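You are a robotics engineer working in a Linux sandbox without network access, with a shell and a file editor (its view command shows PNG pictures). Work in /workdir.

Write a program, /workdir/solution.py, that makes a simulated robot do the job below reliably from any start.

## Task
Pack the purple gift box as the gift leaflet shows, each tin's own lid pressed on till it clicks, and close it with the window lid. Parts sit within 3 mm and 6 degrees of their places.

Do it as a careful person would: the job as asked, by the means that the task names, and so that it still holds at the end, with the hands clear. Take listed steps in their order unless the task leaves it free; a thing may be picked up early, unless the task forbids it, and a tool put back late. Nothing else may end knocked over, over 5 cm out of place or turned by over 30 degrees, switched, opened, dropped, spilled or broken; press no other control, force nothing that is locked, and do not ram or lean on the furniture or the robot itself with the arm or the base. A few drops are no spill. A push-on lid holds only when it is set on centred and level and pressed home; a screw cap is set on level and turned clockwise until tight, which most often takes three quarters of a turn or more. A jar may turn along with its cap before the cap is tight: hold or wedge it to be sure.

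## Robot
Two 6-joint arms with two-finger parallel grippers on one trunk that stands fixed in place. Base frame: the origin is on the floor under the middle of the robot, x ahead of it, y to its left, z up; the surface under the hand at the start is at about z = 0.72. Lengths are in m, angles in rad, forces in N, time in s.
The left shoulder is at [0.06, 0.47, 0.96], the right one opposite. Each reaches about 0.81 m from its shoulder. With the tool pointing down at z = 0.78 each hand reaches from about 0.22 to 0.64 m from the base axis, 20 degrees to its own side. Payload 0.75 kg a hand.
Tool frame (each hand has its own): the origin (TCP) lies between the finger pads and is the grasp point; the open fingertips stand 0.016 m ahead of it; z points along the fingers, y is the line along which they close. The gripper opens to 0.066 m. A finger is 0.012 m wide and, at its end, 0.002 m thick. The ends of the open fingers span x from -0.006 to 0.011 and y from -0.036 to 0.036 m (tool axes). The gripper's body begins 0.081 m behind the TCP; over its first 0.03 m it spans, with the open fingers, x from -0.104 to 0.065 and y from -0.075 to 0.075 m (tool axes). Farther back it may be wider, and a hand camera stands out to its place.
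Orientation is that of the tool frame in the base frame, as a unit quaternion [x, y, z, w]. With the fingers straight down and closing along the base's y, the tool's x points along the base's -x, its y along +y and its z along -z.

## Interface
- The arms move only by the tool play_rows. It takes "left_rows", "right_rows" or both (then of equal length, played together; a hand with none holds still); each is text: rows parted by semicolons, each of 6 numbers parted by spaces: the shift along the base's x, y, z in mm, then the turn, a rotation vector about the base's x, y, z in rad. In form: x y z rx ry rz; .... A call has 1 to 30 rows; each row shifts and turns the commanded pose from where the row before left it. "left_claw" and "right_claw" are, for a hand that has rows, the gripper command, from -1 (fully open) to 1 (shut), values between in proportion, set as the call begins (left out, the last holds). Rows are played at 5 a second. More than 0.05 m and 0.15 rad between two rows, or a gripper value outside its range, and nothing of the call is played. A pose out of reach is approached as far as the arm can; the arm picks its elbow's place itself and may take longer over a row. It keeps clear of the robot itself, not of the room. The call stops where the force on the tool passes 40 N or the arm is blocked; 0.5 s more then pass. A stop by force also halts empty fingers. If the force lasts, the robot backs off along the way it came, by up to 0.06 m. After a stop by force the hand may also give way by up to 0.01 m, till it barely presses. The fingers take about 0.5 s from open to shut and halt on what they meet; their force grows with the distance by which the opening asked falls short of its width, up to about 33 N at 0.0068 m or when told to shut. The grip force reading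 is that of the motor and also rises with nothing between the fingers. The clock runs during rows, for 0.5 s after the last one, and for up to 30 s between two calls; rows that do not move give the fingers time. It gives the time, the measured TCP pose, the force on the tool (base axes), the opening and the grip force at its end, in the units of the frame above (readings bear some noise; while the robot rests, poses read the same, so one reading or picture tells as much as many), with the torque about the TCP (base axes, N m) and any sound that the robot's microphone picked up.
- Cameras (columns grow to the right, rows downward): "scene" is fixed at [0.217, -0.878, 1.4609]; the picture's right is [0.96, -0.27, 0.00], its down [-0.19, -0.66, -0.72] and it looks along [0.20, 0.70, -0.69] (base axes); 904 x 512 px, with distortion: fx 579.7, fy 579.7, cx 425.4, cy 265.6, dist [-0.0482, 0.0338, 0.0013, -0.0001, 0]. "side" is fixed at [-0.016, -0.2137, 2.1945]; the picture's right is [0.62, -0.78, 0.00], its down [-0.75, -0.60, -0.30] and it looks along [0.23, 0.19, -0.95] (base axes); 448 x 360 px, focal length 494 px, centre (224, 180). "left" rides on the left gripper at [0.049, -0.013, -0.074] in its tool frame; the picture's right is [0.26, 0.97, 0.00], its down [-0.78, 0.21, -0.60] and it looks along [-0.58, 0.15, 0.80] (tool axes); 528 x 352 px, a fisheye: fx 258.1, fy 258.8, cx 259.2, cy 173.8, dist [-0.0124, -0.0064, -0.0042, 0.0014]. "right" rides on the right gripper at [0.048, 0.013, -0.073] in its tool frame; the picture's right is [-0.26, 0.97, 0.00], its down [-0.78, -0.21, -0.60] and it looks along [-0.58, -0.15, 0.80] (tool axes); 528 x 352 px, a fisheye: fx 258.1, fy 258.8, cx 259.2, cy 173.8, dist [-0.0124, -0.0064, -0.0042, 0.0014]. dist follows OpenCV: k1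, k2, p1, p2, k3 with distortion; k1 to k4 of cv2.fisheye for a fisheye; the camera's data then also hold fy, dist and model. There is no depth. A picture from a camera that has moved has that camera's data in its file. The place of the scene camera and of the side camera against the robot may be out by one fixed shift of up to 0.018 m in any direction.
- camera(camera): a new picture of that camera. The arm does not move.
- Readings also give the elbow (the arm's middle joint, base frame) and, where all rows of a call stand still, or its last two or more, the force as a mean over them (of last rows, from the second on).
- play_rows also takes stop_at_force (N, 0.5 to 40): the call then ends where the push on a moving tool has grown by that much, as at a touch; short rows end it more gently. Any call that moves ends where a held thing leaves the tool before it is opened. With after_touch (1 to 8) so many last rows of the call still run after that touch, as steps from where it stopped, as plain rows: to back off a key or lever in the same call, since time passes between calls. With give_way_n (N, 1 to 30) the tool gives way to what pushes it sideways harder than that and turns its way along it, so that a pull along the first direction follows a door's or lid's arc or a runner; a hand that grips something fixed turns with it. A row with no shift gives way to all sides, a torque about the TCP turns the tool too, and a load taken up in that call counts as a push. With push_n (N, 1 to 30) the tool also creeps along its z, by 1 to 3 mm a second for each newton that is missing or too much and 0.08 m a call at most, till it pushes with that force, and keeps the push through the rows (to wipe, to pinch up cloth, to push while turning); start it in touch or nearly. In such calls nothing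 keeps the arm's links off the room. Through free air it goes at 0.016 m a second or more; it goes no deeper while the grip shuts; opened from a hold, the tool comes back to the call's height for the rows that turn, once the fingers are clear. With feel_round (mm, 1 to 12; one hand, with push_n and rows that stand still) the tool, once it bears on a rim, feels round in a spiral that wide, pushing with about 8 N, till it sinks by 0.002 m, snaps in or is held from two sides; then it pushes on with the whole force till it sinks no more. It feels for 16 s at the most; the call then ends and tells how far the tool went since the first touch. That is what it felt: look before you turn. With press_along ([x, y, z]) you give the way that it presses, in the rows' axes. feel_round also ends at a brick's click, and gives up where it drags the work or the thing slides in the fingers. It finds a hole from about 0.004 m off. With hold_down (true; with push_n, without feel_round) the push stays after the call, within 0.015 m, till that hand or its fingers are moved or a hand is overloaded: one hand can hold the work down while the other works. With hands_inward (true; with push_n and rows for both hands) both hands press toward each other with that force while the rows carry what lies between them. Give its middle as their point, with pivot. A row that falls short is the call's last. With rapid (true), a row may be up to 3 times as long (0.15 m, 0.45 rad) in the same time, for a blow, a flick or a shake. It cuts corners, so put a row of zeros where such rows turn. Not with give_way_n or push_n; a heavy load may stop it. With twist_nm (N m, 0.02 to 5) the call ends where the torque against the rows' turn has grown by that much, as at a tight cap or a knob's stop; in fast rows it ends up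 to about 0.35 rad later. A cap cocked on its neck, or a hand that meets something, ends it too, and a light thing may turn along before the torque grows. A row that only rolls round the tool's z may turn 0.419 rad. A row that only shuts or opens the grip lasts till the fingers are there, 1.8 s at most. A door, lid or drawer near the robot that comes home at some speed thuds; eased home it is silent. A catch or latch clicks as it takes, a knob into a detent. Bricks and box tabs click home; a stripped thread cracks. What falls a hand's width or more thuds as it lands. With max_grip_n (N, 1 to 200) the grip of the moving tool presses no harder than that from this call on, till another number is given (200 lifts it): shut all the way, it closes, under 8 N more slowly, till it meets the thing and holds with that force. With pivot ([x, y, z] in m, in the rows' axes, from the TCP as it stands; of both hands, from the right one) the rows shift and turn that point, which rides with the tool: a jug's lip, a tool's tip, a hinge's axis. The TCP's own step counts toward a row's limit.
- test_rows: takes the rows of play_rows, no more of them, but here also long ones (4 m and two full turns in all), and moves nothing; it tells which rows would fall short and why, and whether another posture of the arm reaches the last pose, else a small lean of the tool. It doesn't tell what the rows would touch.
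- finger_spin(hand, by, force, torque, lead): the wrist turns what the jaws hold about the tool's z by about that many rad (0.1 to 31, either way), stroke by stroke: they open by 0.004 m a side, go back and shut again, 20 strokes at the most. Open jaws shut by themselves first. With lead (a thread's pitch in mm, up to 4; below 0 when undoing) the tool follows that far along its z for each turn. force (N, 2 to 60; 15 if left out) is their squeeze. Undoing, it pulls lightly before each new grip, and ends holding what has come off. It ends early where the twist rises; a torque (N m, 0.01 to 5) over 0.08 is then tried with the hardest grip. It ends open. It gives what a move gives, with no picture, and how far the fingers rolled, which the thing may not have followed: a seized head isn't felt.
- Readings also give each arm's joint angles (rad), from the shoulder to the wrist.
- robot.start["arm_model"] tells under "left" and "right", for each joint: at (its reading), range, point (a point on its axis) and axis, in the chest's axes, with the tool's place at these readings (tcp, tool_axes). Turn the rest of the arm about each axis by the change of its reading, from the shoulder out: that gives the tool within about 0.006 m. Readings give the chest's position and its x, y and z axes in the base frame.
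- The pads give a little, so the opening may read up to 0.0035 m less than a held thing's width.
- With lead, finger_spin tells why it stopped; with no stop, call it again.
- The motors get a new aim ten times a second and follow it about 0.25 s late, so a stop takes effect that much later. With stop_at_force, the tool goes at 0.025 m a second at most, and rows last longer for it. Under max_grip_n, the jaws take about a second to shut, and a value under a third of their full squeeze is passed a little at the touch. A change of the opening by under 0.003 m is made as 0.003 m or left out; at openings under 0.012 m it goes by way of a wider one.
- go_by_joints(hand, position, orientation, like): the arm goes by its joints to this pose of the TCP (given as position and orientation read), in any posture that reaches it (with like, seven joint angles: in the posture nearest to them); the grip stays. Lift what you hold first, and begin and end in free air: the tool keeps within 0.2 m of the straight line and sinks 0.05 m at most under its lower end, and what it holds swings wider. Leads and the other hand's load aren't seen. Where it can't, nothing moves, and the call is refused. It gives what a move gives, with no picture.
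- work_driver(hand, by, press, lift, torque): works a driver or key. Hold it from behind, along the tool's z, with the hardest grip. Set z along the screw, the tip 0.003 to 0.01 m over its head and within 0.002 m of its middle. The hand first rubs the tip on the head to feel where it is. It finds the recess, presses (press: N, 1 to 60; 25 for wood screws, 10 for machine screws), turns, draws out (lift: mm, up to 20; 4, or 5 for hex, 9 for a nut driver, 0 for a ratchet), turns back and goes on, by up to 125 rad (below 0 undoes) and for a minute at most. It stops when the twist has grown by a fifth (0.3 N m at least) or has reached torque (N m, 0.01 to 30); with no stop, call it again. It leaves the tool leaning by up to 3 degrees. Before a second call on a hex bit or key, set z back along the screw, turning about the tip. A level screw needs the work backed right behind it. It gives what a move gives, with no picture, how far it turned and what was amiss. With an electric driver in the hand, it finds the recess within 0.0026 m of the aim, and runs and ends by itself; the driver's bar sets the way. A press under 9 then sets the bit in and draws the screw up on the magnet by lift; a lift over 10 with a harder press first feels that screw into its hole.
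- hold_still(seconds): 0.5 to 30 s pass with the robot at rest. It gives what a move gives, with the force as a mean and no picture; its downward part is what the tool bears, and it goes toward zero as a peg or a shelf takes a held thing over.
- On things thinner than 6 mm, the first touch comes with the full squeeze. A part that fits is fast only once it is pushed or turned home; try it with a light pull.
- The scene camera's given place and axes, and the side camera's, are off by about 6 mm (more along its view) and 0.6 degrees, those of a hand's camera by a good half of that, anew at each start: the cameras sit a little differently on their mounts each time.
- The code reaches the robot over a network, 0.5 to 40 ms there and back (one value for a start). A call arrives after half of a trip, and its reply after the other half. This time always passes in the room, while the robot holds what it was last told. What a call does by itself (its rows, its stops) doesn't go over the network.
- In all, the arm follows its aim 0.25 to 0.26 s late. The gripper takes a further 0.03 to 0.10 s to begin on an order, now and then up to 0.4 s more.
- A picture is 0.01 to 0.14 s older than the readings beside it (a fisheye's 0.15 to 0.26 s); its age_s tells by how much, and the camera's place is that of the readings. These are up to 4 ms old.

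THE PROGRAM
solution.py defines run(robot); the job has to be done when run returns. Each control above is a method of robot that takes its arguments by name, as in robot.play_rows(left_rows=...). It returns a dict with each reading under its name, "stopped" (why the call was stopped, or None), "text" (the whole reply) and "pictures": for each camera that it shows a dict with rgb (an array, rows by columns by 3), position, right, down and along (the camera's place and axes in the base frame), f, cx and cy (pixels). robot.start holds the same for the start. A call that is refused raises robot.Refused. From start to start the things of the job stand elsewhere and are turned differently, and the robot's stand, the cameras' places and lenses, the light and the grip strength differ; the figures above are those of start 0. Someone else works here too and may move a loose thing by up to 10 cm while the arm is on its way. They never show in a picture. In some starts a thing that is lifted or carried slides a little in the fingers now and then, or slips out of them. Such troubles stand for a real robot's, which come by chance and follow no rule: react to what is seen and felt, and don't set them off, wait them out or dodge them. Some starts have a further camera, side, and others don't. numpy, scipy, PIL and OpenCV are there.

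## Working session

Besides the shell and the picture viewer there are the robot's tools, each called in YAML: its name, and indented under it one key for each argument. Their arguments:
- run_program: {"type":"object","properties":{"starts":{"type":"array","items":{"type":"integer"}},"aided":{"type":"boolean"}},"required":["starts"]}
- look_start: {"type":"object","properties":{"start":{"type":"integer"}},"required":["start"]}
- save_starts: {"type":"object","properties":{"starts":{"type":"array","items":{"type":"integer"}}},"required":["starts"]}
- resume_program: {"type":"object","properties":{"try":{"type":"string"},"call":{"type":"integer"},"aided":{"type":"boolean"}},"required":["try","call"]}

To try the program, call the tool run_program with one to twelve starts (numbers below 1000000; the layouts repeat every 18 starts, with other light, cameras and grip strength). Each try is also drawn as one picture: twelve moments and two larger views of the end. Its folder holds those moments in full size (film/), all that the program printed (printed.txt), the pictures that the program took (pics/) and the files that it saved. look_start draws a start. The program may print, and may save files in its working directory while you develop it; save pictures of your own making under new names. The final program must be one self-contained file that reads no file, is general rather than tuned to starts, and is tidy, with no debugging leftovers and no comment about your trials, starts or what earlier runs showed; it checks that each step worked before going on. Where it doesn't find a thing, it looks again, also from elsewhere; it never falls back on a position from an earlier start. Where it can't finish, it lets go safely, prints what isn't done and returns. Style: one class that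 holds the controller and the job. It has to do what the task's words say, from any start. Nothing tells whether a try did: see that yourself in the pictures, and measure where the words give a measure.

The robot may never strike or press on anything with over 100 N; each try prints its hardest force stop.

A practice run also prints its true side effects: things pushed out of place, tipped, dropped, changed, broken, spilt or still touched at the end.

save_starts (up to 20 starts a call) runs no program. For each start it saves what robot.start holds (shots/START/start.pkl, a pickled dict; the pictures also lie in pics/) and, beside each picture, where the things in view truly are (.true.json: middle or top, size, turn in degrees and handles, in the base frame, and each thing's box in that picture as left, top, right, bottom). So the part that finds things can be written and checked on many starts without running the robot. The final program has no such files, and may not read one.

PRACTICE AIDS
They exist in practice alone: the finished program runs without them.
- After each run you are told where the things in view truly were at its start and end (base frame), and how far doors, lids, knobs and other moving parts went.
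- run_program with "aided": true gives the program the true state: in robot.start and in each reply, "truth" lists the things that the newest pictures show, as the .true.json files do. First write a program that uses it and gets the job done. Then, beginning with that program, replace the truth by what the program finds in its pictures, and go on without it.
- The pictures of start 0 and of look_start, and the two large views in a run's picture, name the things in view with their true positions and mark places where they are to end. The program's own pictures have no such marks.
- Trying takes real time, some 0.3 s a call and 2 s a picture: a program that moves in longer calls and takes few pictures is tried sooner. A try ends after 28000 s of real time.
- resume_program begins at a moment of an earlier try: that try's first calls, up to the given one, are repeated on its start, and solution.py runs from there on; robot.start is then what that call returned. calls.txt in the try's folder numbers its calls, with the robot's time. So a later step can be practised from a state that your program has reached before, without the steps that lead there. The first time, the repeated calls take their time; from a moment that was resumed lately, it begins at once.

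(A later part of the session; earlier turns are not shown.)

```bash
cd /workdir && wc -l src/*.py && cat src/a_head.py src/b_arm.py
```

```text
   244 src/a_head.py
   272 src/b_arm.py
   295 src/c_box.py
   149 src/d_survey.py
   131 src/e_parts.py
   213 src/f_plan.py
   202 src/g_handle.py
   173 src/h_cover.py
   158 src/i_job.py
    29 src/x1.py
    36 src/x2.py
    37 src/x3.py
    32 src/x4.py
    65 src/x5.py
   117 src/x6.py
    19 src/x7.py
    18 src/x8.py
    13 src/x9.py
     1 src/xx.py
    45 src/z_dev.py
  2249 total
"""Packs the candle gift box as its leaflet shows and closes it with the window lid."""
from collections import namedtuple

import cv2
import numpy as np
from scipy.spatial.transform import Rotation

HANDS = ("left", "right")
UP = np.array([0.0, 0.0, 1.0])
TABLE = 0.72
MAT = 0.006
TIP = 0.016
OPEN = 0.066
CRUISE = TABLE + 0.12
STAND = 0.19
ATTEMPTS = 7
LEANS, KNOT_LEANS = (0.0, 0.15, -0.15, 0.3, -0.3, 0.42), (0.0, 0.15, 0.3, 0.42, 0.52, 0.62, 0.7)
TABLE_COLOUR = np.array([0.89, 1.0, 0.86])

# The box, in its own frame: x along the rows, y toward the tins, z = 0 on top of the insert.
INSERT = TABLE + 0.011
FLOOR = -0.006
POCKETS = np.array([[x, 0.0442, 0.0287] for x in (-0.069, 0.0, 0.069)]
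                   + [[x, -0.0118, 0.0212] for x in (-0.0765, -0.0255, 0.0255, 0.0765)]
                   + [[x, -0.0557, 0.0156] for x in (-0.0765, -0.0255, 0.0255, 0.0765)])
CARD, WALL, FLANGE = (0.1039, 0.0789, 0.002), (0.1063, 0.0813, 0.0072), (0.1129, 0.0879, -0.0072)

# The window lid, from the middle of its window: half length, half width, depth; half the ribbon's width.
COVER, RIBBON = (0.1107, 0.0858, 0.053), 0.0092

# Round parts: greatest radius, height, how high the fingertips take them, the grip (N), how high they sit
# in the part under them, and their edge circles (height, radius, 1 if seen from outside or -1 if from inside).
Shape = namedtuple("Shape", "radius height tips grip rise edges")
CUP = Shape(0.0205, 0.017, 0.0075, 14, 0, [(0.017, 0.0202, 0), (0.017, 0.0189, 0), (0.0015, 0.0202, 1)])
REFILL = Shape(0.018, 0.0175, 0.009, 14, 0.0015, [(0.0175, 0.0177, 0), (0.002, 0.0178, 1)])
MELT = Shape(0.015, 0.019, 0.007, 14, 0, [(0.019, 0.0121, 0), (0.013, 0.0149, 1)])
TUBE = Shape(0.015, 0.042, 0.017, 16, 0, [(0.042, 0.0145, 0), (0.03, 0.015, 1), (0.012, 0.015, 1), (0.001, 0.0149, 1)])
TIN = Shape(0.028, 0.039, 0.019, 25, 0, [(0.039, 0.026, 0), (0.031, 0.0253, -1), (0.027, 0.0282, 1)])
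LID = Shape(0.0285, 0.012, 0.004, 20, 0.028, [(0.012, 0.0273, 0), (0.001, 0.0283, 1)])

# The parts in the leaflet's order: name, shape, pocket, and the ranges of red and of blue over green on its top.
METALS = ("gold", "black", "silver")
LEAFLET = ([("red cup", CUP, pocket, (1.6, 9.0), (0.6, 1.3)) for pocket in (3, 4, 5, 6)]
           + [("refill", REFILL, pocket, (0.9, 1.15), (0.78, 1.05)) for pocket in (3, 4, 5, 6)]
           + [("pink melt", MELT, 7, (0.95, 1.5), (0.97, 1.16)), ("green melt", MELT, 8, (0.3, 0.85), (0.2, 0.76)),
              ("orange melt", MELT, 9, (0.95, 2.2), (0.0, 0.74)), ("blue tube", TUBE, 10, (0.2, 0.9), (1.15, 3.0))]
           + [(metal + " tin", TIN, pocket, (0.9, 1.15), (0.76, 1.05)) for pocket, metal in enumerate(METALS)]
           + [(metal + " lid", LID, pocket, (0.9, 1.35), (0.2, 1.08)) for pocket, metal in enumerate(METALS)])

# The map of the table: its middle, half its sides and its step.
MAP = (0.52, 0.0, 0.38, 0.66, 0.002)

# Half the width of each joint's friction band (rad).
FRICTION = np.array([0.003, 0.019, 0.0065, 0.002, 0.004, 0.004])

# A finger's outline as its camera sees it, from the middle of its pad (tool axes).
FINGER = np.array([[0.0075, -0.0003, 0.0165], [0.0075, 0.0025, 0.0165], [0.015, 0.026, -0.031], [0.03, 0.036, -0.04],
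                   [0.035, 0.06, -0.075], [0.0, 0.0, -0.075], [-0.014, -0.0003, -0.045], [-0.006, -0.0003, 0.0165]])


def turn(vector):
    return cv2.Rodrigues(np.asarray(vector, float))[0]


def turn_of(matrix):
    return Rotation.from_matrix(matrix).as_rotvec()


def frame(matrix, origin):
    result = np.eye(4)
    result[:3, :3], result[:3, 3] = matrix, origin
    return result


def flat(x, y, z, yaw=0.0):
    return frame(turn([0, 0, yaw]), [x, y, z])


def inverse(pose):
    return frame(pose[:3, :3].T, -pose[:3, :3].T @ pose[:3, 3])


def apply(pose, points):
    return np.asarray(points) @ pose[:3, :3].T + pose[:3, 3]


def nudged(pose, step):
    """The pose shifted and turned about its own origin, along the base's axes."""
    return frame(turn(step[3:]) @ pose[:3, :3], pose[:3, 3] + step[:3])


def lifted(pose, height):
    return frame(pose[:3, :3], pose[:3, 3] + height * UP)


def tilt_of(pose):
    return np.arccos(np.clip(pose[2, 2], -1, 1))


def difference(a, b):
    return np.r_[a[:3, 3] - b[:3, 3], turn_of(a[:3, :3] @ b[:3, :3].T)]


def yaw_of(pose):
    return np.arctan2(pose[1, 0], pose[0, 0])


def jaw_yaw(tool):
    return np.arctan2(-tool[0, 1], tool[1, 1])


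def wrap(angle, period=2 * np.pi):
    return (angle + period / 2) % period - period / 2


def skew(v):
    return np.array([[0, -v[2], v[1]], [v[2], 0, -v[0]], [-v[1], v[0], 0]])


def attitude(yaw, lean):
    """Tool axes with level jaws, the fingers leaning from straight down toward the given yaw."""
    cy, sy, cl, sl = np.cos(yaw), np.sin(yaw), np.cos(lean), np.sin(lean)
    return np.array([[-cy * cl, -sy, cy * sl], [-sy * cl, cy, sy * sl], [-sl, 0, -cl]])


def firmness(spread, axes=np.eye(3), lever=np.zeros(3)):
    """Weight of a belief in a pose whose spreads hold along the given axes, at a point off its origin."""
    change = np.block([[axes.T, -axes.T @ skew(lever)], [np.zeros((3, 3)), axes.T]])
    return change.T @ np.diag(np.asarray(spread, float) ** -2) @ change


def ring(count):
    angles = np.arange(count) * 2 * np.pi / count
    return np.c_[np.cos(angles), np.sin(angles), np.zeros(count)]


def polygon(corners, count=6):
    """Points along the sides of a closed figure."""
    return np.concatenate([np.linspace(a, b, count, endpoint=False) for a, b in zip(corners, np.roll(corners, -1, 0))])


def rectangle(half_x, half_y, z=0.0, count=24):
    """Points along a rectangle's sides, short of its corners, and the outward direction at each."""
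    outward = np.repeat(ring(4).round(), count, axis=0)
    along = np.cross(UP, outward) * np.tile(np.linspace(-0.95, 0.95, count), 4)[:, None]
    return (outward + along) * [half_x, half_y, 0] + z * UP, outward


def pixels(view, points):
    """Where points of the base frame show in a picture."""
    p = apply(inverse(view["pose"]), points)
    x, y, z = p[..., 0], p[..., 1], p[..., 2]
    k = view.get("dist", np.zeros(5))
    if view.get("model") == "fisheye":
        r = np.hypot(x, y) + 1e-12
        t = np.arctan2(r, z)
        t2 = np.minimum(t * t, 2.0)
        s = t * (1 + t2 * (k[0] + t2 * (k[1] + t2 * (k[2] + t2 * k[3])))) / r
        a, b = x * s, y * s
    else:
        x, y = x / np.maximum(z, 1e-3), y / np.maximum(z, 1e-3)
        r2 = np.minimum(x * x + y * y, 1.5)
        s = 1 + r2 * (k[0] + r2 * (k[1] + r2 * k[4]))
        a = x * s + 2 * k[2] * x * y + k[3] * (r2 + 2 * x * x)
        b = y * s + k[2] * (r2 + 2 * y * y) + 2 * k[3] * x * y
    return np.stack([view["f"] * a + view["cx"], view.get("fy", view["f"]) * b + view["cy"]], -1)


def sample(image, uv):
    """The image's values at the given places, zero outside it."""
    uv = np.clip(uv, -50, 2000).astype(np.float32)
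    grid = uv.reshape(len(uv), -1, 2)
    values = cv2.remap(image, grid[..., 0], grid[..., 1], cv2.INTER_LINEAR)
    return values.reshape(uv.shape[:-1] + image.shape[2:])


def blank(mask, outline, margin=3):
    corners = [np.round(np.clip(outline, -2000, 2000)).astype(np.int32)]
    cv2.fillPoly(mask, corners, 0)
    cv2.polylines(mask, corners, True, 0, 2 * margin)


def plane(pose, half_x, half_y, step):
    """A grid of points on the xy plane of a frame; rows run along y, columns along x."""
    nx, ny = int(round(half_x / step)), int(round(half_y / step))
    x, y = np.meshgrid(np.arange(-nx, nx + 1) * step, np.arange(-ny, ny + 1) * step)
    return apply(pose, np.stack([x, y, 0 * x], -1))


def disc(radius):
    return cv2.getStructuringElement(cv2.MORPH_ELLIPSE, (2 * int(radius / MAP[4]) + 1,) * 2)


def signed_distance(mask):
    """Distance of each map cell from the mask's border, positive inside."""
    inside, outside = (cv2.distanceTransform(np.uint8(side), cv2.DIST_L2, 5) for side in (mask > 0, mask == 0))
    return np.clip(inside - outside, -500, 500) * MAP[4]


def beyond(pose, halves, points):
    """How far points lie outside a level rectangle."""
    excess = np.abs(apply(inverse(pose), points)[..., :2]) - halves[:2]
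    return np.linalg.norm(np.maximum(excess, 0), axis=-1) + np.minimum(excess.max(-1), 0)


def edge_directions(image, softness):
    """For each pixel, how strong its edge is (up to 1) and which way it runs (as a doubled angle)."""
    dx, dy = cv2.Sobel(image, -1, 1, 0) / 4, cv2.Sobel(image, -1, 0, 1) / 4
    field = np.dstack([(dx * dx - dy * dy).sum(2), (2 * dx * dy).sum(2)])
    size = np.sqrt(np.linalg.norm(field, axis=2, keepdims=True)) + 1e-3
    return field / size / (size + softness)


def materials(image):
    """Masks of the table's green, the mats' cork, the box's purple and the ribbon's yellow."""
    r, g, b = cv2.split(image + 1)
    r, b = r / g, b / g
    green = (r > 0.78) & (r < 0.97) & (b > 0.76) & (b < 0.96) & (g > 25) & (g < 245)
    cork = (r > 1.22) & (r < 1.7) & (b > 0.6) & (b < 0.87) & (g > 18)
    purple = (r > 1.1) & (b > 1.05) & (b > 0.7 * r)
    yellow = (r > 0.95) & (r < 1.35) & (b < 0.7)
    return np.dstack([green, cork, purple, yellow]).astype(np.float32)


class Packer:
    def __init__(self, robot):
        self.robot = robot
        self.reading = robot.start
        self.links, self.command, self.aim, self.bias, self.heading = {}, {}, {}, {}, {}
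        self.errors = {hand: np.zeros(12) for hand in HANDS}
        self.sightings = []
        self.places = []
        self.covariance = None
        self.balance = {}
        self.box = self.cover = self.cover_rest = self.ground = self.station = self.working = self.load = None
        self.clicks = self.scans = 0
        self.mishaps = (RuntimeError, ValueError, cv2.error, robot.Refused)
        self.scenery = np.zeros((0, 4))
        self.parts = [dict(name=name, shape=shape, pocket=pocket, colour=np.array([red, blue]),
                           pose=None, seat=None, pressed=False, tried=[]) for name, shape, pocket, red, blue in LEAFLET]
        for hand in HANDS:
            self.read_links(hand)
            self.adopt_command(hand)

    # ---------------------------------------------------------------- kinematics

    def read_links(self, hand):
        model = self.robot.start["arm_model"][hand]
        used = [0, 1, 3, 4, 5, 6]
        chest = np.array(self.robot.start["chest position"]).round(3)
        points = np.array(model["point"])[used] + chest
        tcp = np.array(model["tcp"]) + chest
        axes, at = np.array(model["axis"])[used], np.array(model["at"])[used]
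        upper, fore, last = points[2] - points[1], points[4] - points[2], tcp - points[4]
        side = np.cross(UP, points[4] - points[1])
        signs = np.sign((axes * [UP, side, side, fore, side, last]).sum(1))
        lengths = np.linalg.norm([upper, fore, last], axis=1)
        out = np.cross(side, UP) / np.linalg.norm(side)
        self.links[hand] = dict(
            shoulder=points[1], lengths=lengths, signs=signs,
            crook=np.arctan2(upper @ out, upper[2]) - at[1] * signs[1],
            limits=np.sort(np.array(model["range"])[used] * signs[:, None], axis=1))

    def forward(self, hand, q, at=None):
        """The tool's pose at the joint angles q, and the Jacobian of the TCP or of another point."""
        link = self.links[hand]
        waist = turn([0, 0, q[0]])
        fore = waist @ turn([0, q[1] + q[2], 0])
        rolled = fore @ turn([0, 0, q[3]])
        tool = rolled @ turn([0, q[4], 0]) @ turn([0, 0, q[5]])
        upper = q[1] + link["crook"]
        elbow = link["shoulder"] + link["lengths"][0] * (waist @ [np.sin(upper), 0, np.cos(upper)])
        wrist = elbow + link["lengths"][1] * fore[:, 2]
        tcp = wrist + link["lengths"][2] * tool[:, 2]
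        axes = np.array([UP, waist[:, 1], waist[:, 1], fore[:, 2], rolled[:, 1], tool[:, 2]])
        origins = np.array([link["shoulder"], link["shoulder"], elbow, wrist, wrist, wrist])
        return frame(tool, tcp), np.r_[np.cross(axes, (tcp if at is None else at) - origins).T, axes.T]

    def solve(self, hand, pose):
        """Joint angles for a tool pose (elbow up), and how far the wrist is from the shoulder."""
        link = self.links[hand]
        a, b, c = link["lengths"]
        wrist = pose[:3, 3] - c * pose[:3, 2] - link["shoulder"]
        span = np.linalg.norm(wrist)
        bend = np.arccos(np.clip((span ** 2 - a * a - b * b) / (2 * a * b), -1, 1))
        waist = np.arctan2(wrist[1], wrist[0])
        upper = np.arctan2(np.hypot(*wrist[:2]), wrist[2]) - np.arctan2(b * np.sin(bend), a + b * np.cos(bend))
        m = (turn([0, 0, waist]) @ turn([0, upper + bend, 0])).T @ pose[:3, :3]
        q = [waist, upper - link["crook"], bend + link["crook"], np.arctan2(m[1, 2], m[0, 2]),
             np.arccos(np.clip(m[2, 2], -1, 1)), np.arctan2(m[2, 1], -m[2, 0])]
        return np.array(q), span

    def joints_for(self, hand, pose):
        """The joint readings at which the tool truly has this pose."""
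        return self.solve(hand, pose)[0] - self.errors[hand][:6]

    def slack(self, hand, pose):
        """Positive where the pose is well within reach: the least margin, in metres of stretch."""
        q, span = self.solve(hand, pose)
        q = q - self.errors[hand][:6]
        limits = self.links[hand]["limits"]
        spare = min(np.min(q - limits[:, 0]), np.min(limits[:, 1] - q)) - 0.08
        spare = min(spare, 1.3 - abs(q[3]), q[4] - 0.3)
        return min(self.links[hand]["lengths"][:2].sum() - 0.008 - span, span - 0.2, spare * 0.2)

    def read_tool(self, hand):
        axes = Rotation.from_quat(self.reading[hand + "_orientation"]).as_matrix()
        return frame(axes, self.reading[hand + "_position"])

    def joints(self, hand):
        """The joint angles that agree best with all that the arm reads."""
        q = np.array(self.reading[hand + "_joint angles"])[[0, 1, 3, 4, 5, 6]] * self.links[hand]["signs"]
        pose, jacobian = self.forward(hand, q)
        weights = np.array([0.00015] * 3 + [0.0012] * 3) ** -2
        information = jacobian.T @ (jacobian * weights[:, None]) + np.eye(6) / 0.0006 ** 2
        return q + np.linalg.solve(information, jacobian.T @ (weights * difference(self.read_tool(hand), pose)))

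    def tool(self, hand):
        """The true pose of the tool."""
        return self.forward(hand, self.joints(hand) + self.errors[hand][:6])[0]

    # ---------------------------------------------------------------- motion

    def band(self, hand, q):
        """Middle and half width of the lead that the command needs over the joints to move them."""
        load = -self.forward(hand, q)[1][2, 1] / 0.55
        half = FRICTION.copy()
        half[1] *= 0.25 + 0.75 * load
        return np.array([0, -0.024 * load, -0.006, 0, 0, 0]), half

    def adopt_command(self, hand):
        """Takes the arm's present pose as its commanded one, as after a stop."""
        self.command[hand] = self.read_tool(hand)
        self.aim[hand] = self.joints(hand)
        self.bias[hand] = np.zeros(6)
        self.heading[hand] = np.zeros(6)

    def rebase(self, hand, pose=None):
        """Goes to a pose by the joints, after which the commanded pose is known exactly."""
        pose = self.read_tool(hand) if pose is None else pose
        quaternion = Rotation.from_matrix(pose[:3, :3]).as_quat()
        self.reading = self.robot.go_by_joints(hand=hand, position=pose[:3, 3].tolist(), orientation=quaternion.tolist())
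        self.adopt_command(hand)
        self.command[hand], self.aim[hand] = pose, self.solve(hand, pose)[0]

    def play(self, hand, aims, **options):
        """Plays one row for each set of commanded joint angles."""
        for first in range(0, len(aims), 30):
            rows = []
            for aim in aims[first:first + 30]:
                pose = self.forward(hand, aim)[0]
                step = difference(pose, self.command[hand]) * [1000, 1000, 1000, 1, 1, 1]
                rows.append(" ".join("%.5f" % value for value in step))
                self.command[hand], self.aim[hand] = pose, aim
            self.reading = self.robot.play_rows(**{hand + "_rows": ";".join(rows)}, **options)
            self.clicks += "snap" in str(self.reading.get("heard"))
            if self.reading["stopped"] or "out of reach" in self.reading["text"]:
                self.adopt_command(hand)
                raise RuntimeError("the %s arm stopped: %s" % (hand, self.reading["stopped"] or "out of reach"))

    def spaced(self, hand, aims, stride):
        """The way through these joint aims, cut into rows of at most the given length."""
        rows, last = [], self.aim[hand]
        for aim in aims:
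            jacobian = self.forward(hand, (last + aim) / 2)[1]
            step = jacobian @ (aim - last)
            count = max(np.linalg.norm(step[:3]) / stride, np.linalg.norm(step[3:]) / 0.125,
                        np.abs(aim - last).max() / 0.14, 1)
            count = int(np.ceil(count))
            rows += [last + (aim - last) * (i + 1) / count for i in range(count)]
            last = aim
        return rows

    def follow(self, hand, path, stride=0.035, rest=0, learn=True, **options):
        """Moves through a list of joint readings, leading each joint by its friction."""
        last = self.joints(hand)
        heading, aims = self.heading[hand].copy(), []
        for q in path:
            moving = np.abs(q - last) > 0.0004
            heading[moving] = np.sign(q - last)[moving]
            middle, half = self.band(hand, q)
            aim = q + middle + heading * half + self.bias[hand]
            aim[2] = max(aim[2], self.links[hand]["crook"] + 0.17)
            aims.append(aim)
            last = q
        rows = self.spaced(hand, aims, stride)
        self.play(hand, rows + rows[-1:] * rest, **options)
        q = self.joints(hand)
        middle, half = self.band(hand, q)
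        self.heading[hand] = heading
        if learn:
            self.bias[hand] = self.aim[hand] - q - middle - heading * half

    def line(self, hand, goal, start=None):
        """Joint readings along the straight way to a pose."""
        start = self.tool(hand) if start is None else start
        step = difference(goal, start)
        count = int(np.ceil(max(np.linalg.norm(step[:3]) / 0.03, np.linalg.norm(step[3:]) / 0.12, 1)))
        return [self.joints_for(hand, nudged(start, step * (i + 1) / count)) for i in range(count)]

    def move(self, hand, goal, stride=0.015, learn=True):
        self.follow(hand, self.line(hand, goal), stride, 1, learn)

    def travel(self, hand, goal):
        """Rises over what is in the way, swings across with the load kept level, and comes down."""
        here = self.tool(hand)
        height = self.skyline(hand, here, goal) + self.hang(here) + 0.02
        first, second = self.raised(hand, here, height), self.raised(hand, goal, height)
        a, b = self.joints_for(hand, first), self.joints_for(hand, second)
        count = int(np.ceil(max(np.abs(b - a).max() / 0.12, np.linalg.norm(first[:3, 3] - second[:3, 3]) / 0.03, 1)))
        path = self.line(hand, first) if first[2, 3] > here[2, 3] + 0.002 else []
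        leans = [turn([0, 0, -jaw_yaw(pose)]) @ pose[:3, :3] for pose in (first, second)]
        for share in np.arange(1, count + 1) / count:
            pose = self.forward(hand, a + (b - a) * share + self.errors[hand][:6])[0]
            if self.load:
                pose[:3, :3] = turn([0, 0, jaw_yaw(pose)]) @ turn(share * turn_of(leans[1] @ leans[0].T)) @ leans[0]
            pose[2, 3] = max(pose[2, 3], min(first[2, 3], second[2, 3]))
            path.append(self.joints_for(hand, self.drawn_in(hand, pose)))
        if second[2, 3] > goal[2, 3] + 0.002:
            path += self.line(hand, goal, second)
        self.follow(hand, path, rest=1)

    def hang(self, tool):
        """How far the fingers and what they hold reach below the TCP."""
        if not self.load:
            return TIP
        return tool[2, 3] - (tool @ self.load["held"])[2, 3] + (0.005 if self.load["part"] else COVER[2])

    def skyline(self, hand, start, goal):
        """The height of the tallest thing near the way between two poses."""
        if self.ground is None:
            return CRUISE - TIP
        a, b = self.solve(hand, start)[0], self.solve(hand, goal)[0]
        way = np.array([self.forward(hand, q)[0][:2, 3] for q in np.linspace(a, b, 12)])
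        things = self.obstacles([self.load and self.load["part"]], scenery=False)
        gaps = np.linalg.norm(things[:, None, :2] - way, axis=2).min(1) - things[:, 2]
        return things[gaps < (0.16 if self.holds_cover() else 0.07), 3].max(initial=TABLE + 0.015)

    def holds_cover(self):
        return bool(self.load) and self.load["part"] is None

    def home(self, hand):
        return frame(attitude(0, 0), self.links[hand]["shoulder"] + [0.27, 0, 0.02])

    def use(self, hand):
        """Parks the other arm so that this one has the table to itself."""
        if self.working not in (None, hand):
            self.rise(self.working, CRUISE + 0.04)
            self.travel(self.working, self.home(self.working))
        self.working = hand

    def rise(self, hand, height):
        if self.tool(hand)[2, 3] < height - 0.005:
            self.move(hand, self.raised(hand, self.tool(hand), height), 0.025)

    def distance(self, hand, points):
        """How far places are from the arm's shoulder, seen from above."""
        return np.linalg.norm(np.asarray(points)[..., :2] - self.links[hand]["shoulder"][:2], axis=-1)

    def nearest_hand(self, point):
        """The hand to look at a place with: the working one, unless it is too far off."""
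        return min(HANDS, key=lambda hand: max(0.56, self.distance(hand, point)) - 0.01 * (hand == self.working))

    def bearing(self, hand, point):
        x, y = point[:2] - self.links[hand]["shoulder"][:2]
        return np.arctan2(y, x)

    def raised(self, hand, pose, height):
        """The pose lifted to a height, and drawn in as far as the arm's reach calls for."""
        if pose[2, 3] >= height:
            return pose
        return self.drawn_in(hand, frame(pose[:3, :3], [*pose[:2, 3], height]))

    def drawn_in(self, hand, pose):
        link = self.links[hand]
        wrist = pose[:3, 3] - link["lengths"][2] * pose[:3, 2] - link["shoulder"]
        limit = np.sqrt((link["lengths"][:2].sum() - 0.0075) ** 2 - wrist[2] ** 2)
        excess = max(0, 1 - limit / np.hypot(*wrist[:2]))
        return frame(pose[:3, :3], pose[:3, 3] - excess * wrist * [1, 1, 0])

    def sink(self, hand, depth, goal=None):
        """Lowers the tool step by step till it bears on something; short of a goal, it first seeks a way past."""
        start, free = self.tool(hand), self.reading[hand + "_force"][2]
        lead = self.aim[hand] - self.joints_for(hand, start)

        def bears(height):
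            lag = self.tool(hand)[2, 3] - height
            self.note("   sink %.1f: %.1f" % ((start[2, 3] - height) * 1000, (start[2, 3] - height - lag) * 1000),
                      "%.1f" % (self.reading[hand + "_force"][2] - free), goal is not None and difference(self.tool(hand), goal)[:3] * 1000)
            return lag > 0.0045 or (lag > 0.0015 and self.reading[hand + "_force"][2] > free + 2.5)

        for drop in np.arange(0.0025, depth + 0.002, 0.0025):
            self.play(hand, [self.joints_for(hand, lifted(start, -drop)) + lead] * 2)
            if bears(start[2, 3] - drop):
                if goal is None or self.tool(hand)[2, 3] < goal[2, 3]:
                    return
                lead += self.wriggle(hand, goal)
                if bears(start[2, 3] - drop):
                    return

    def wriggle(self, hand, goal):
        """Rubs the load round the goal with the wrist, so that it slips off a rim; gives the change of aim."""
        wrist = np.zeros((6, 2))
        wrist[3:5] = np.linalg.inv(self.forward(hand, self.aim[hand])[1][:2, 3:5])
        centre = (goal - self.tool(hand))[:2, 3]
        radii = np.r_[np.linspace(0.002, 0.004, 10), 0.004, 0.004, 0.003, 0.002, 0, 0]
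        self.play(hand, list(self.aim[hand] + (centre + np.tile(ring(8), (2, 1))[:, :2] * radii[:, None]) @ wrist.T))
        self.note("   wriggled")
        return wrist @ centre

    def grip(self, hand, width, force=200, rows=3):
        """Opens or shuts the fingers; gives the opening that they come to."""
        claw = {hand + "_claw": float(np.clip(1 - 2 * width / OPEN, -1, 1))}
        self.play(hand, [self.aim[hand]] * rows, max_grip_n=force, **claw)
        return self.reading[hand + "_opening"]
```

```bash
cd /workdir && cat tmp/off.py tmp/g2.py tmp/sumry.py tmp/ed.py build.sh src/z_dev.py src/xx.py
```

```text
"""offline helper: load a run's log into a Packer"""
import pickle, glob, sys, numpy as np, cv2
sys.path.insert(0,'/workdir/tmp')
from sheet import sheet
src=''.join(open(f).read() for f in sorted(glob.glob('/workdir/src/[a-m]_*.py')))
exec(compile(src,'packer','exec'),globals())
np.set_printoptions(precision=2,suppress=True,linewidth=200)
class R: pass
def load(run):
    L=pickle.load(open(glob.glob(f'/workdir/runs/{run}/log.pkl')[0],'rb'))
    for p in L['pics']:
        if 'jpg' in p: p['rgb']=cv2.imdecode(p['jpg'],1)
    r=R(); r.start=L['start']; s=Packer(r); s.note=lambda *a:None
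    s.errors={k:v.copy() for k,v in L['errors'].items()}
    s.balance=L.get('balance',{}); s.ground=L.get('ground'); s.scenery=L.get('scenery',s.scenery); s.mark=lambda *a:None
    return s,L
def view(s,L,i,repose=True):
    v=dict(L['pics'][i])
    if repose and v['camera'] in HANDS: v['tool'],v['pose']=s.camera_pose(v)
    s.prepare(v); return v
def bgr(v): return np.ascontiguousarray(v['rgb'][...,::-1])
def draw(im,v,pts,col=(0,255,0),k=1,closed=True,dots=False):
    uv=(pixels(v,pts)+0.5)*k-0.5
    if dots:
        for p in uv: cv2.circle(im,tuple((p*16).astype(int)),16,col,-1,cv2.LINE_AA,4)
    else: cv2.polylines(im,[(uv*16).astype(np.int32)],closed,col,1,cv2.LINE_AA,4)

def restore(s,L,i):
    p=L['pics'][i]; s.box,s.cover=p['box'],p['cover']
    for q,(a,b) in zip(s.parts,p['parts']): q['pose'],q['seat']=a,b
    s.load=p['load'] and dict(part=p['load'][0] and [q for q in s.parts if q['name']==p['load'][0] and q['seat'] is None][0],held=p['load'][1])
    return view(s,L,i,False)
from off import *
for run,t0,t1 in (('019_start22',540,580),('019_start19',0,0)):
    s,L=load(run); prev=None
    for m in L['moves']:
        hand,q0,aim,q,r,o=m
        if any('reach' in k or 'reach' in str(v) for k,v in r.items()):
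            P=s.forward(hand,aim)[0]; 
            print(run,r['clock'],'q0',q0,'aim',aim,'q',q,'span %.3f'%s.solve(hand,P)[1],P[:3,3],{k:v for k,v in r.items() if 'reach' in k},s.links[hand]['crook'])
    print(s.links['right']['limits'].T)
import sys,glob,re
for a in sys.argv[1:]:
  for f in sorted(glob.glob('/workdir/runs/%s/log.txt'%(a.replace('_','_start') if '_' in a else a+'_*'))):
    print('==',f.split('/')[-2]); row=''; insp=''
    for l in open(f):
        t=l.split('] ',1)[-1].strip(); n=lambda s:[float(x) for x in re.findall(r'-?\d+\.?\d*(?:e-?\d+)?',s)]
        if t.startswith('plan'): row+=('L' if 'left' in t else 'R')+t.split('lean ')[1].split()[0]+' '
        elif t.startswith('seen'): v=n(t); row+='s%.2f%s '%(v[-1],' t%.2f'%v[-2] if v[-2] else '')
        elif t.startswith('pic'): pic=t.split()[1]
        elif t.startswith('held'):
            v=n(t)
            if abs(v[4])>45 or abs(v[2])>2 or abs(v[0])>2.5 or v[6]<.33: row+='h(%.1f,%.1f,%.0f,%.2f) '%(v[0],v[2],v[4],v[6])
        elif t.startswith('-1 '): v=n(t); row+='|%.1f '%(v[1]**2+v[2]**2)**.5
        elif t.startswith('wriggled'): row+='w '
        elif t.startswith('depth'): row+='d'+t.split()[1]+' '
        elif t.startswith('SEAT'): print(pic,re.sub(r'\(np.*?\)\) ','',re.sub(r'\s+',' ',t[5:])).replace('[(','').replace(')]',''),'::',row); row=''
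        elif t.startswith('INSPECT'): insp+=' '+'/'.join(re.findall(r'\d\.\d\d',t)[:2])
        elif t.startswith(('MISHAP','real','Trace','closed?','down','cover plan','dragged','pull')) or (t.startswith('!!') and 'snap' not in t):
            if insp: print('inspect',insp); insp=''
            print(pic,row,t[:150]); row=''
def sub(p,a,b):
    p='/workdir/src/'+p; t=open(p).read(); assert t.count(a)==1,(p,a,t.count(a)); open(p,'w').write(t.replace(a,b))
def cut(p,a,b,new):
    p='/workdir/src/'+p; t=open(p).read(); i=t.index(a); j=t.index(b,i) if b else len(t); open(p,'w').write(t[:i]+new+t[j:])
#!/bin/bash
cd /workdir; cat src/[a-m]_*.py src/z_dev.py src/$1.py > solution.py; python3 -m py_compile solution.py

import pickle, time, traceback
np.set_printoptions(precision=1, suppress=True, linewidth=200)
class Dev(Packer):
    def __init__(s, robot):
        s.pics=[]; s.moves=[]; s.tag=''; s.truth=robot.start.get('truth'); s.lines=[]; s.t0=time.time()
        super().__init__(robot)
    def note(s,*a):
        s.lines.append('[%.0f] '%s.reading['clock']+' '.join(str(x) for x in a))
    def mark(s,shape,pose): s.pics[-1].setdefault('marks',[]).append((None if shape is None else shape.edges,pose))
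    def really(s,part,seat):
        if not s.truth or part['shape'] is LID: return ''
        key={'red':'cup','refill':'refill','blue':'match'}.get(part['name'].split()[0],part['name'].split()[0]); c=(s.box@seat)[:2,3]
        T=[t for t in s.truth if key in t['name'] and np.linalg.norm(c-t['centre'][:2])<0.035]
        return [(t['foot_top_z'][0],t['tilt']) for t in T]
    def look(s,camera):
        import sys
        rob=s.robot
        class W:
            def camera(_,camera):
                r=rob.camera(camera=camera); s.truth=r.get('truth'); return r
        s.robot=W()
        try: v=super().look(camera)
        finally: s.robot=rob
        f=sys._getframe(1); tag=f.f_code.co_name+'<'+f.f_back.f_code.co_name
        s.pics.append(dict({k:x for k,x in v.items() if k in('f','fy','cx','cy','dist','model','camera','pose','tool','joints','mount','opening')},jpg=cv2.imencode('.webp',v['rgb'],[cv2.IMWRITE_WEBP_QUALITY,101])[1],tag=tag,truth=s.truth,clock=s.reading['clock'],box=s.box,cover=s.cover,
            load=s.load and (s.load['part'] and s.load['part']['name'],s.load['held']),parts=[(p['pose'],p['seat']) for p in s.parts]))
        s.note('pic',len(s.pics)-1,camera,tag)
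        return v
    def play(s,hand,aims,**o):
        q0=s.joints(hand)
        try: super().play(hand,aims,**o)
        finally:
            s.moves.append((hand,q0,aims[-1],s.joints(hand),{k:v for k,v in s.reading.items() if k not in('truth','pictures','text')},o))
            t=s.reading['text']
            if s.reading['stopped'] or not t.startswith('clock') or 'heard' in s.reading: s.note('!!',s.reading['stopped'],[l for l in t.split('\n') if not l.startswith(('left_','right_','chest','clock')) and 'joints allow' not in l])
    def save(s):
        s.note('real %.0f'%(time.time()-s.t0))
        pickle.dump(dict(pics=s.pics,moves=s.moves,errors=s.errors,balance=s.balance,places=s.places,sightings=s.sightings,cov=s.covariance,links=s.links,ground=s.ground,scenery=s.scenery,start={k:v for k,v in s.robot.start.items() if k!='pictures'}),open('log.pkl','wb'))
        open('log.txt','w').write('\n'.join(s.lines)+'\n')
def run(robot):
    s=Dev(robot)
    try: job(s)
    except Exception: s.note(traceback.format_exc()); raise
    finally: s.save()
def job(s): s.work()
```

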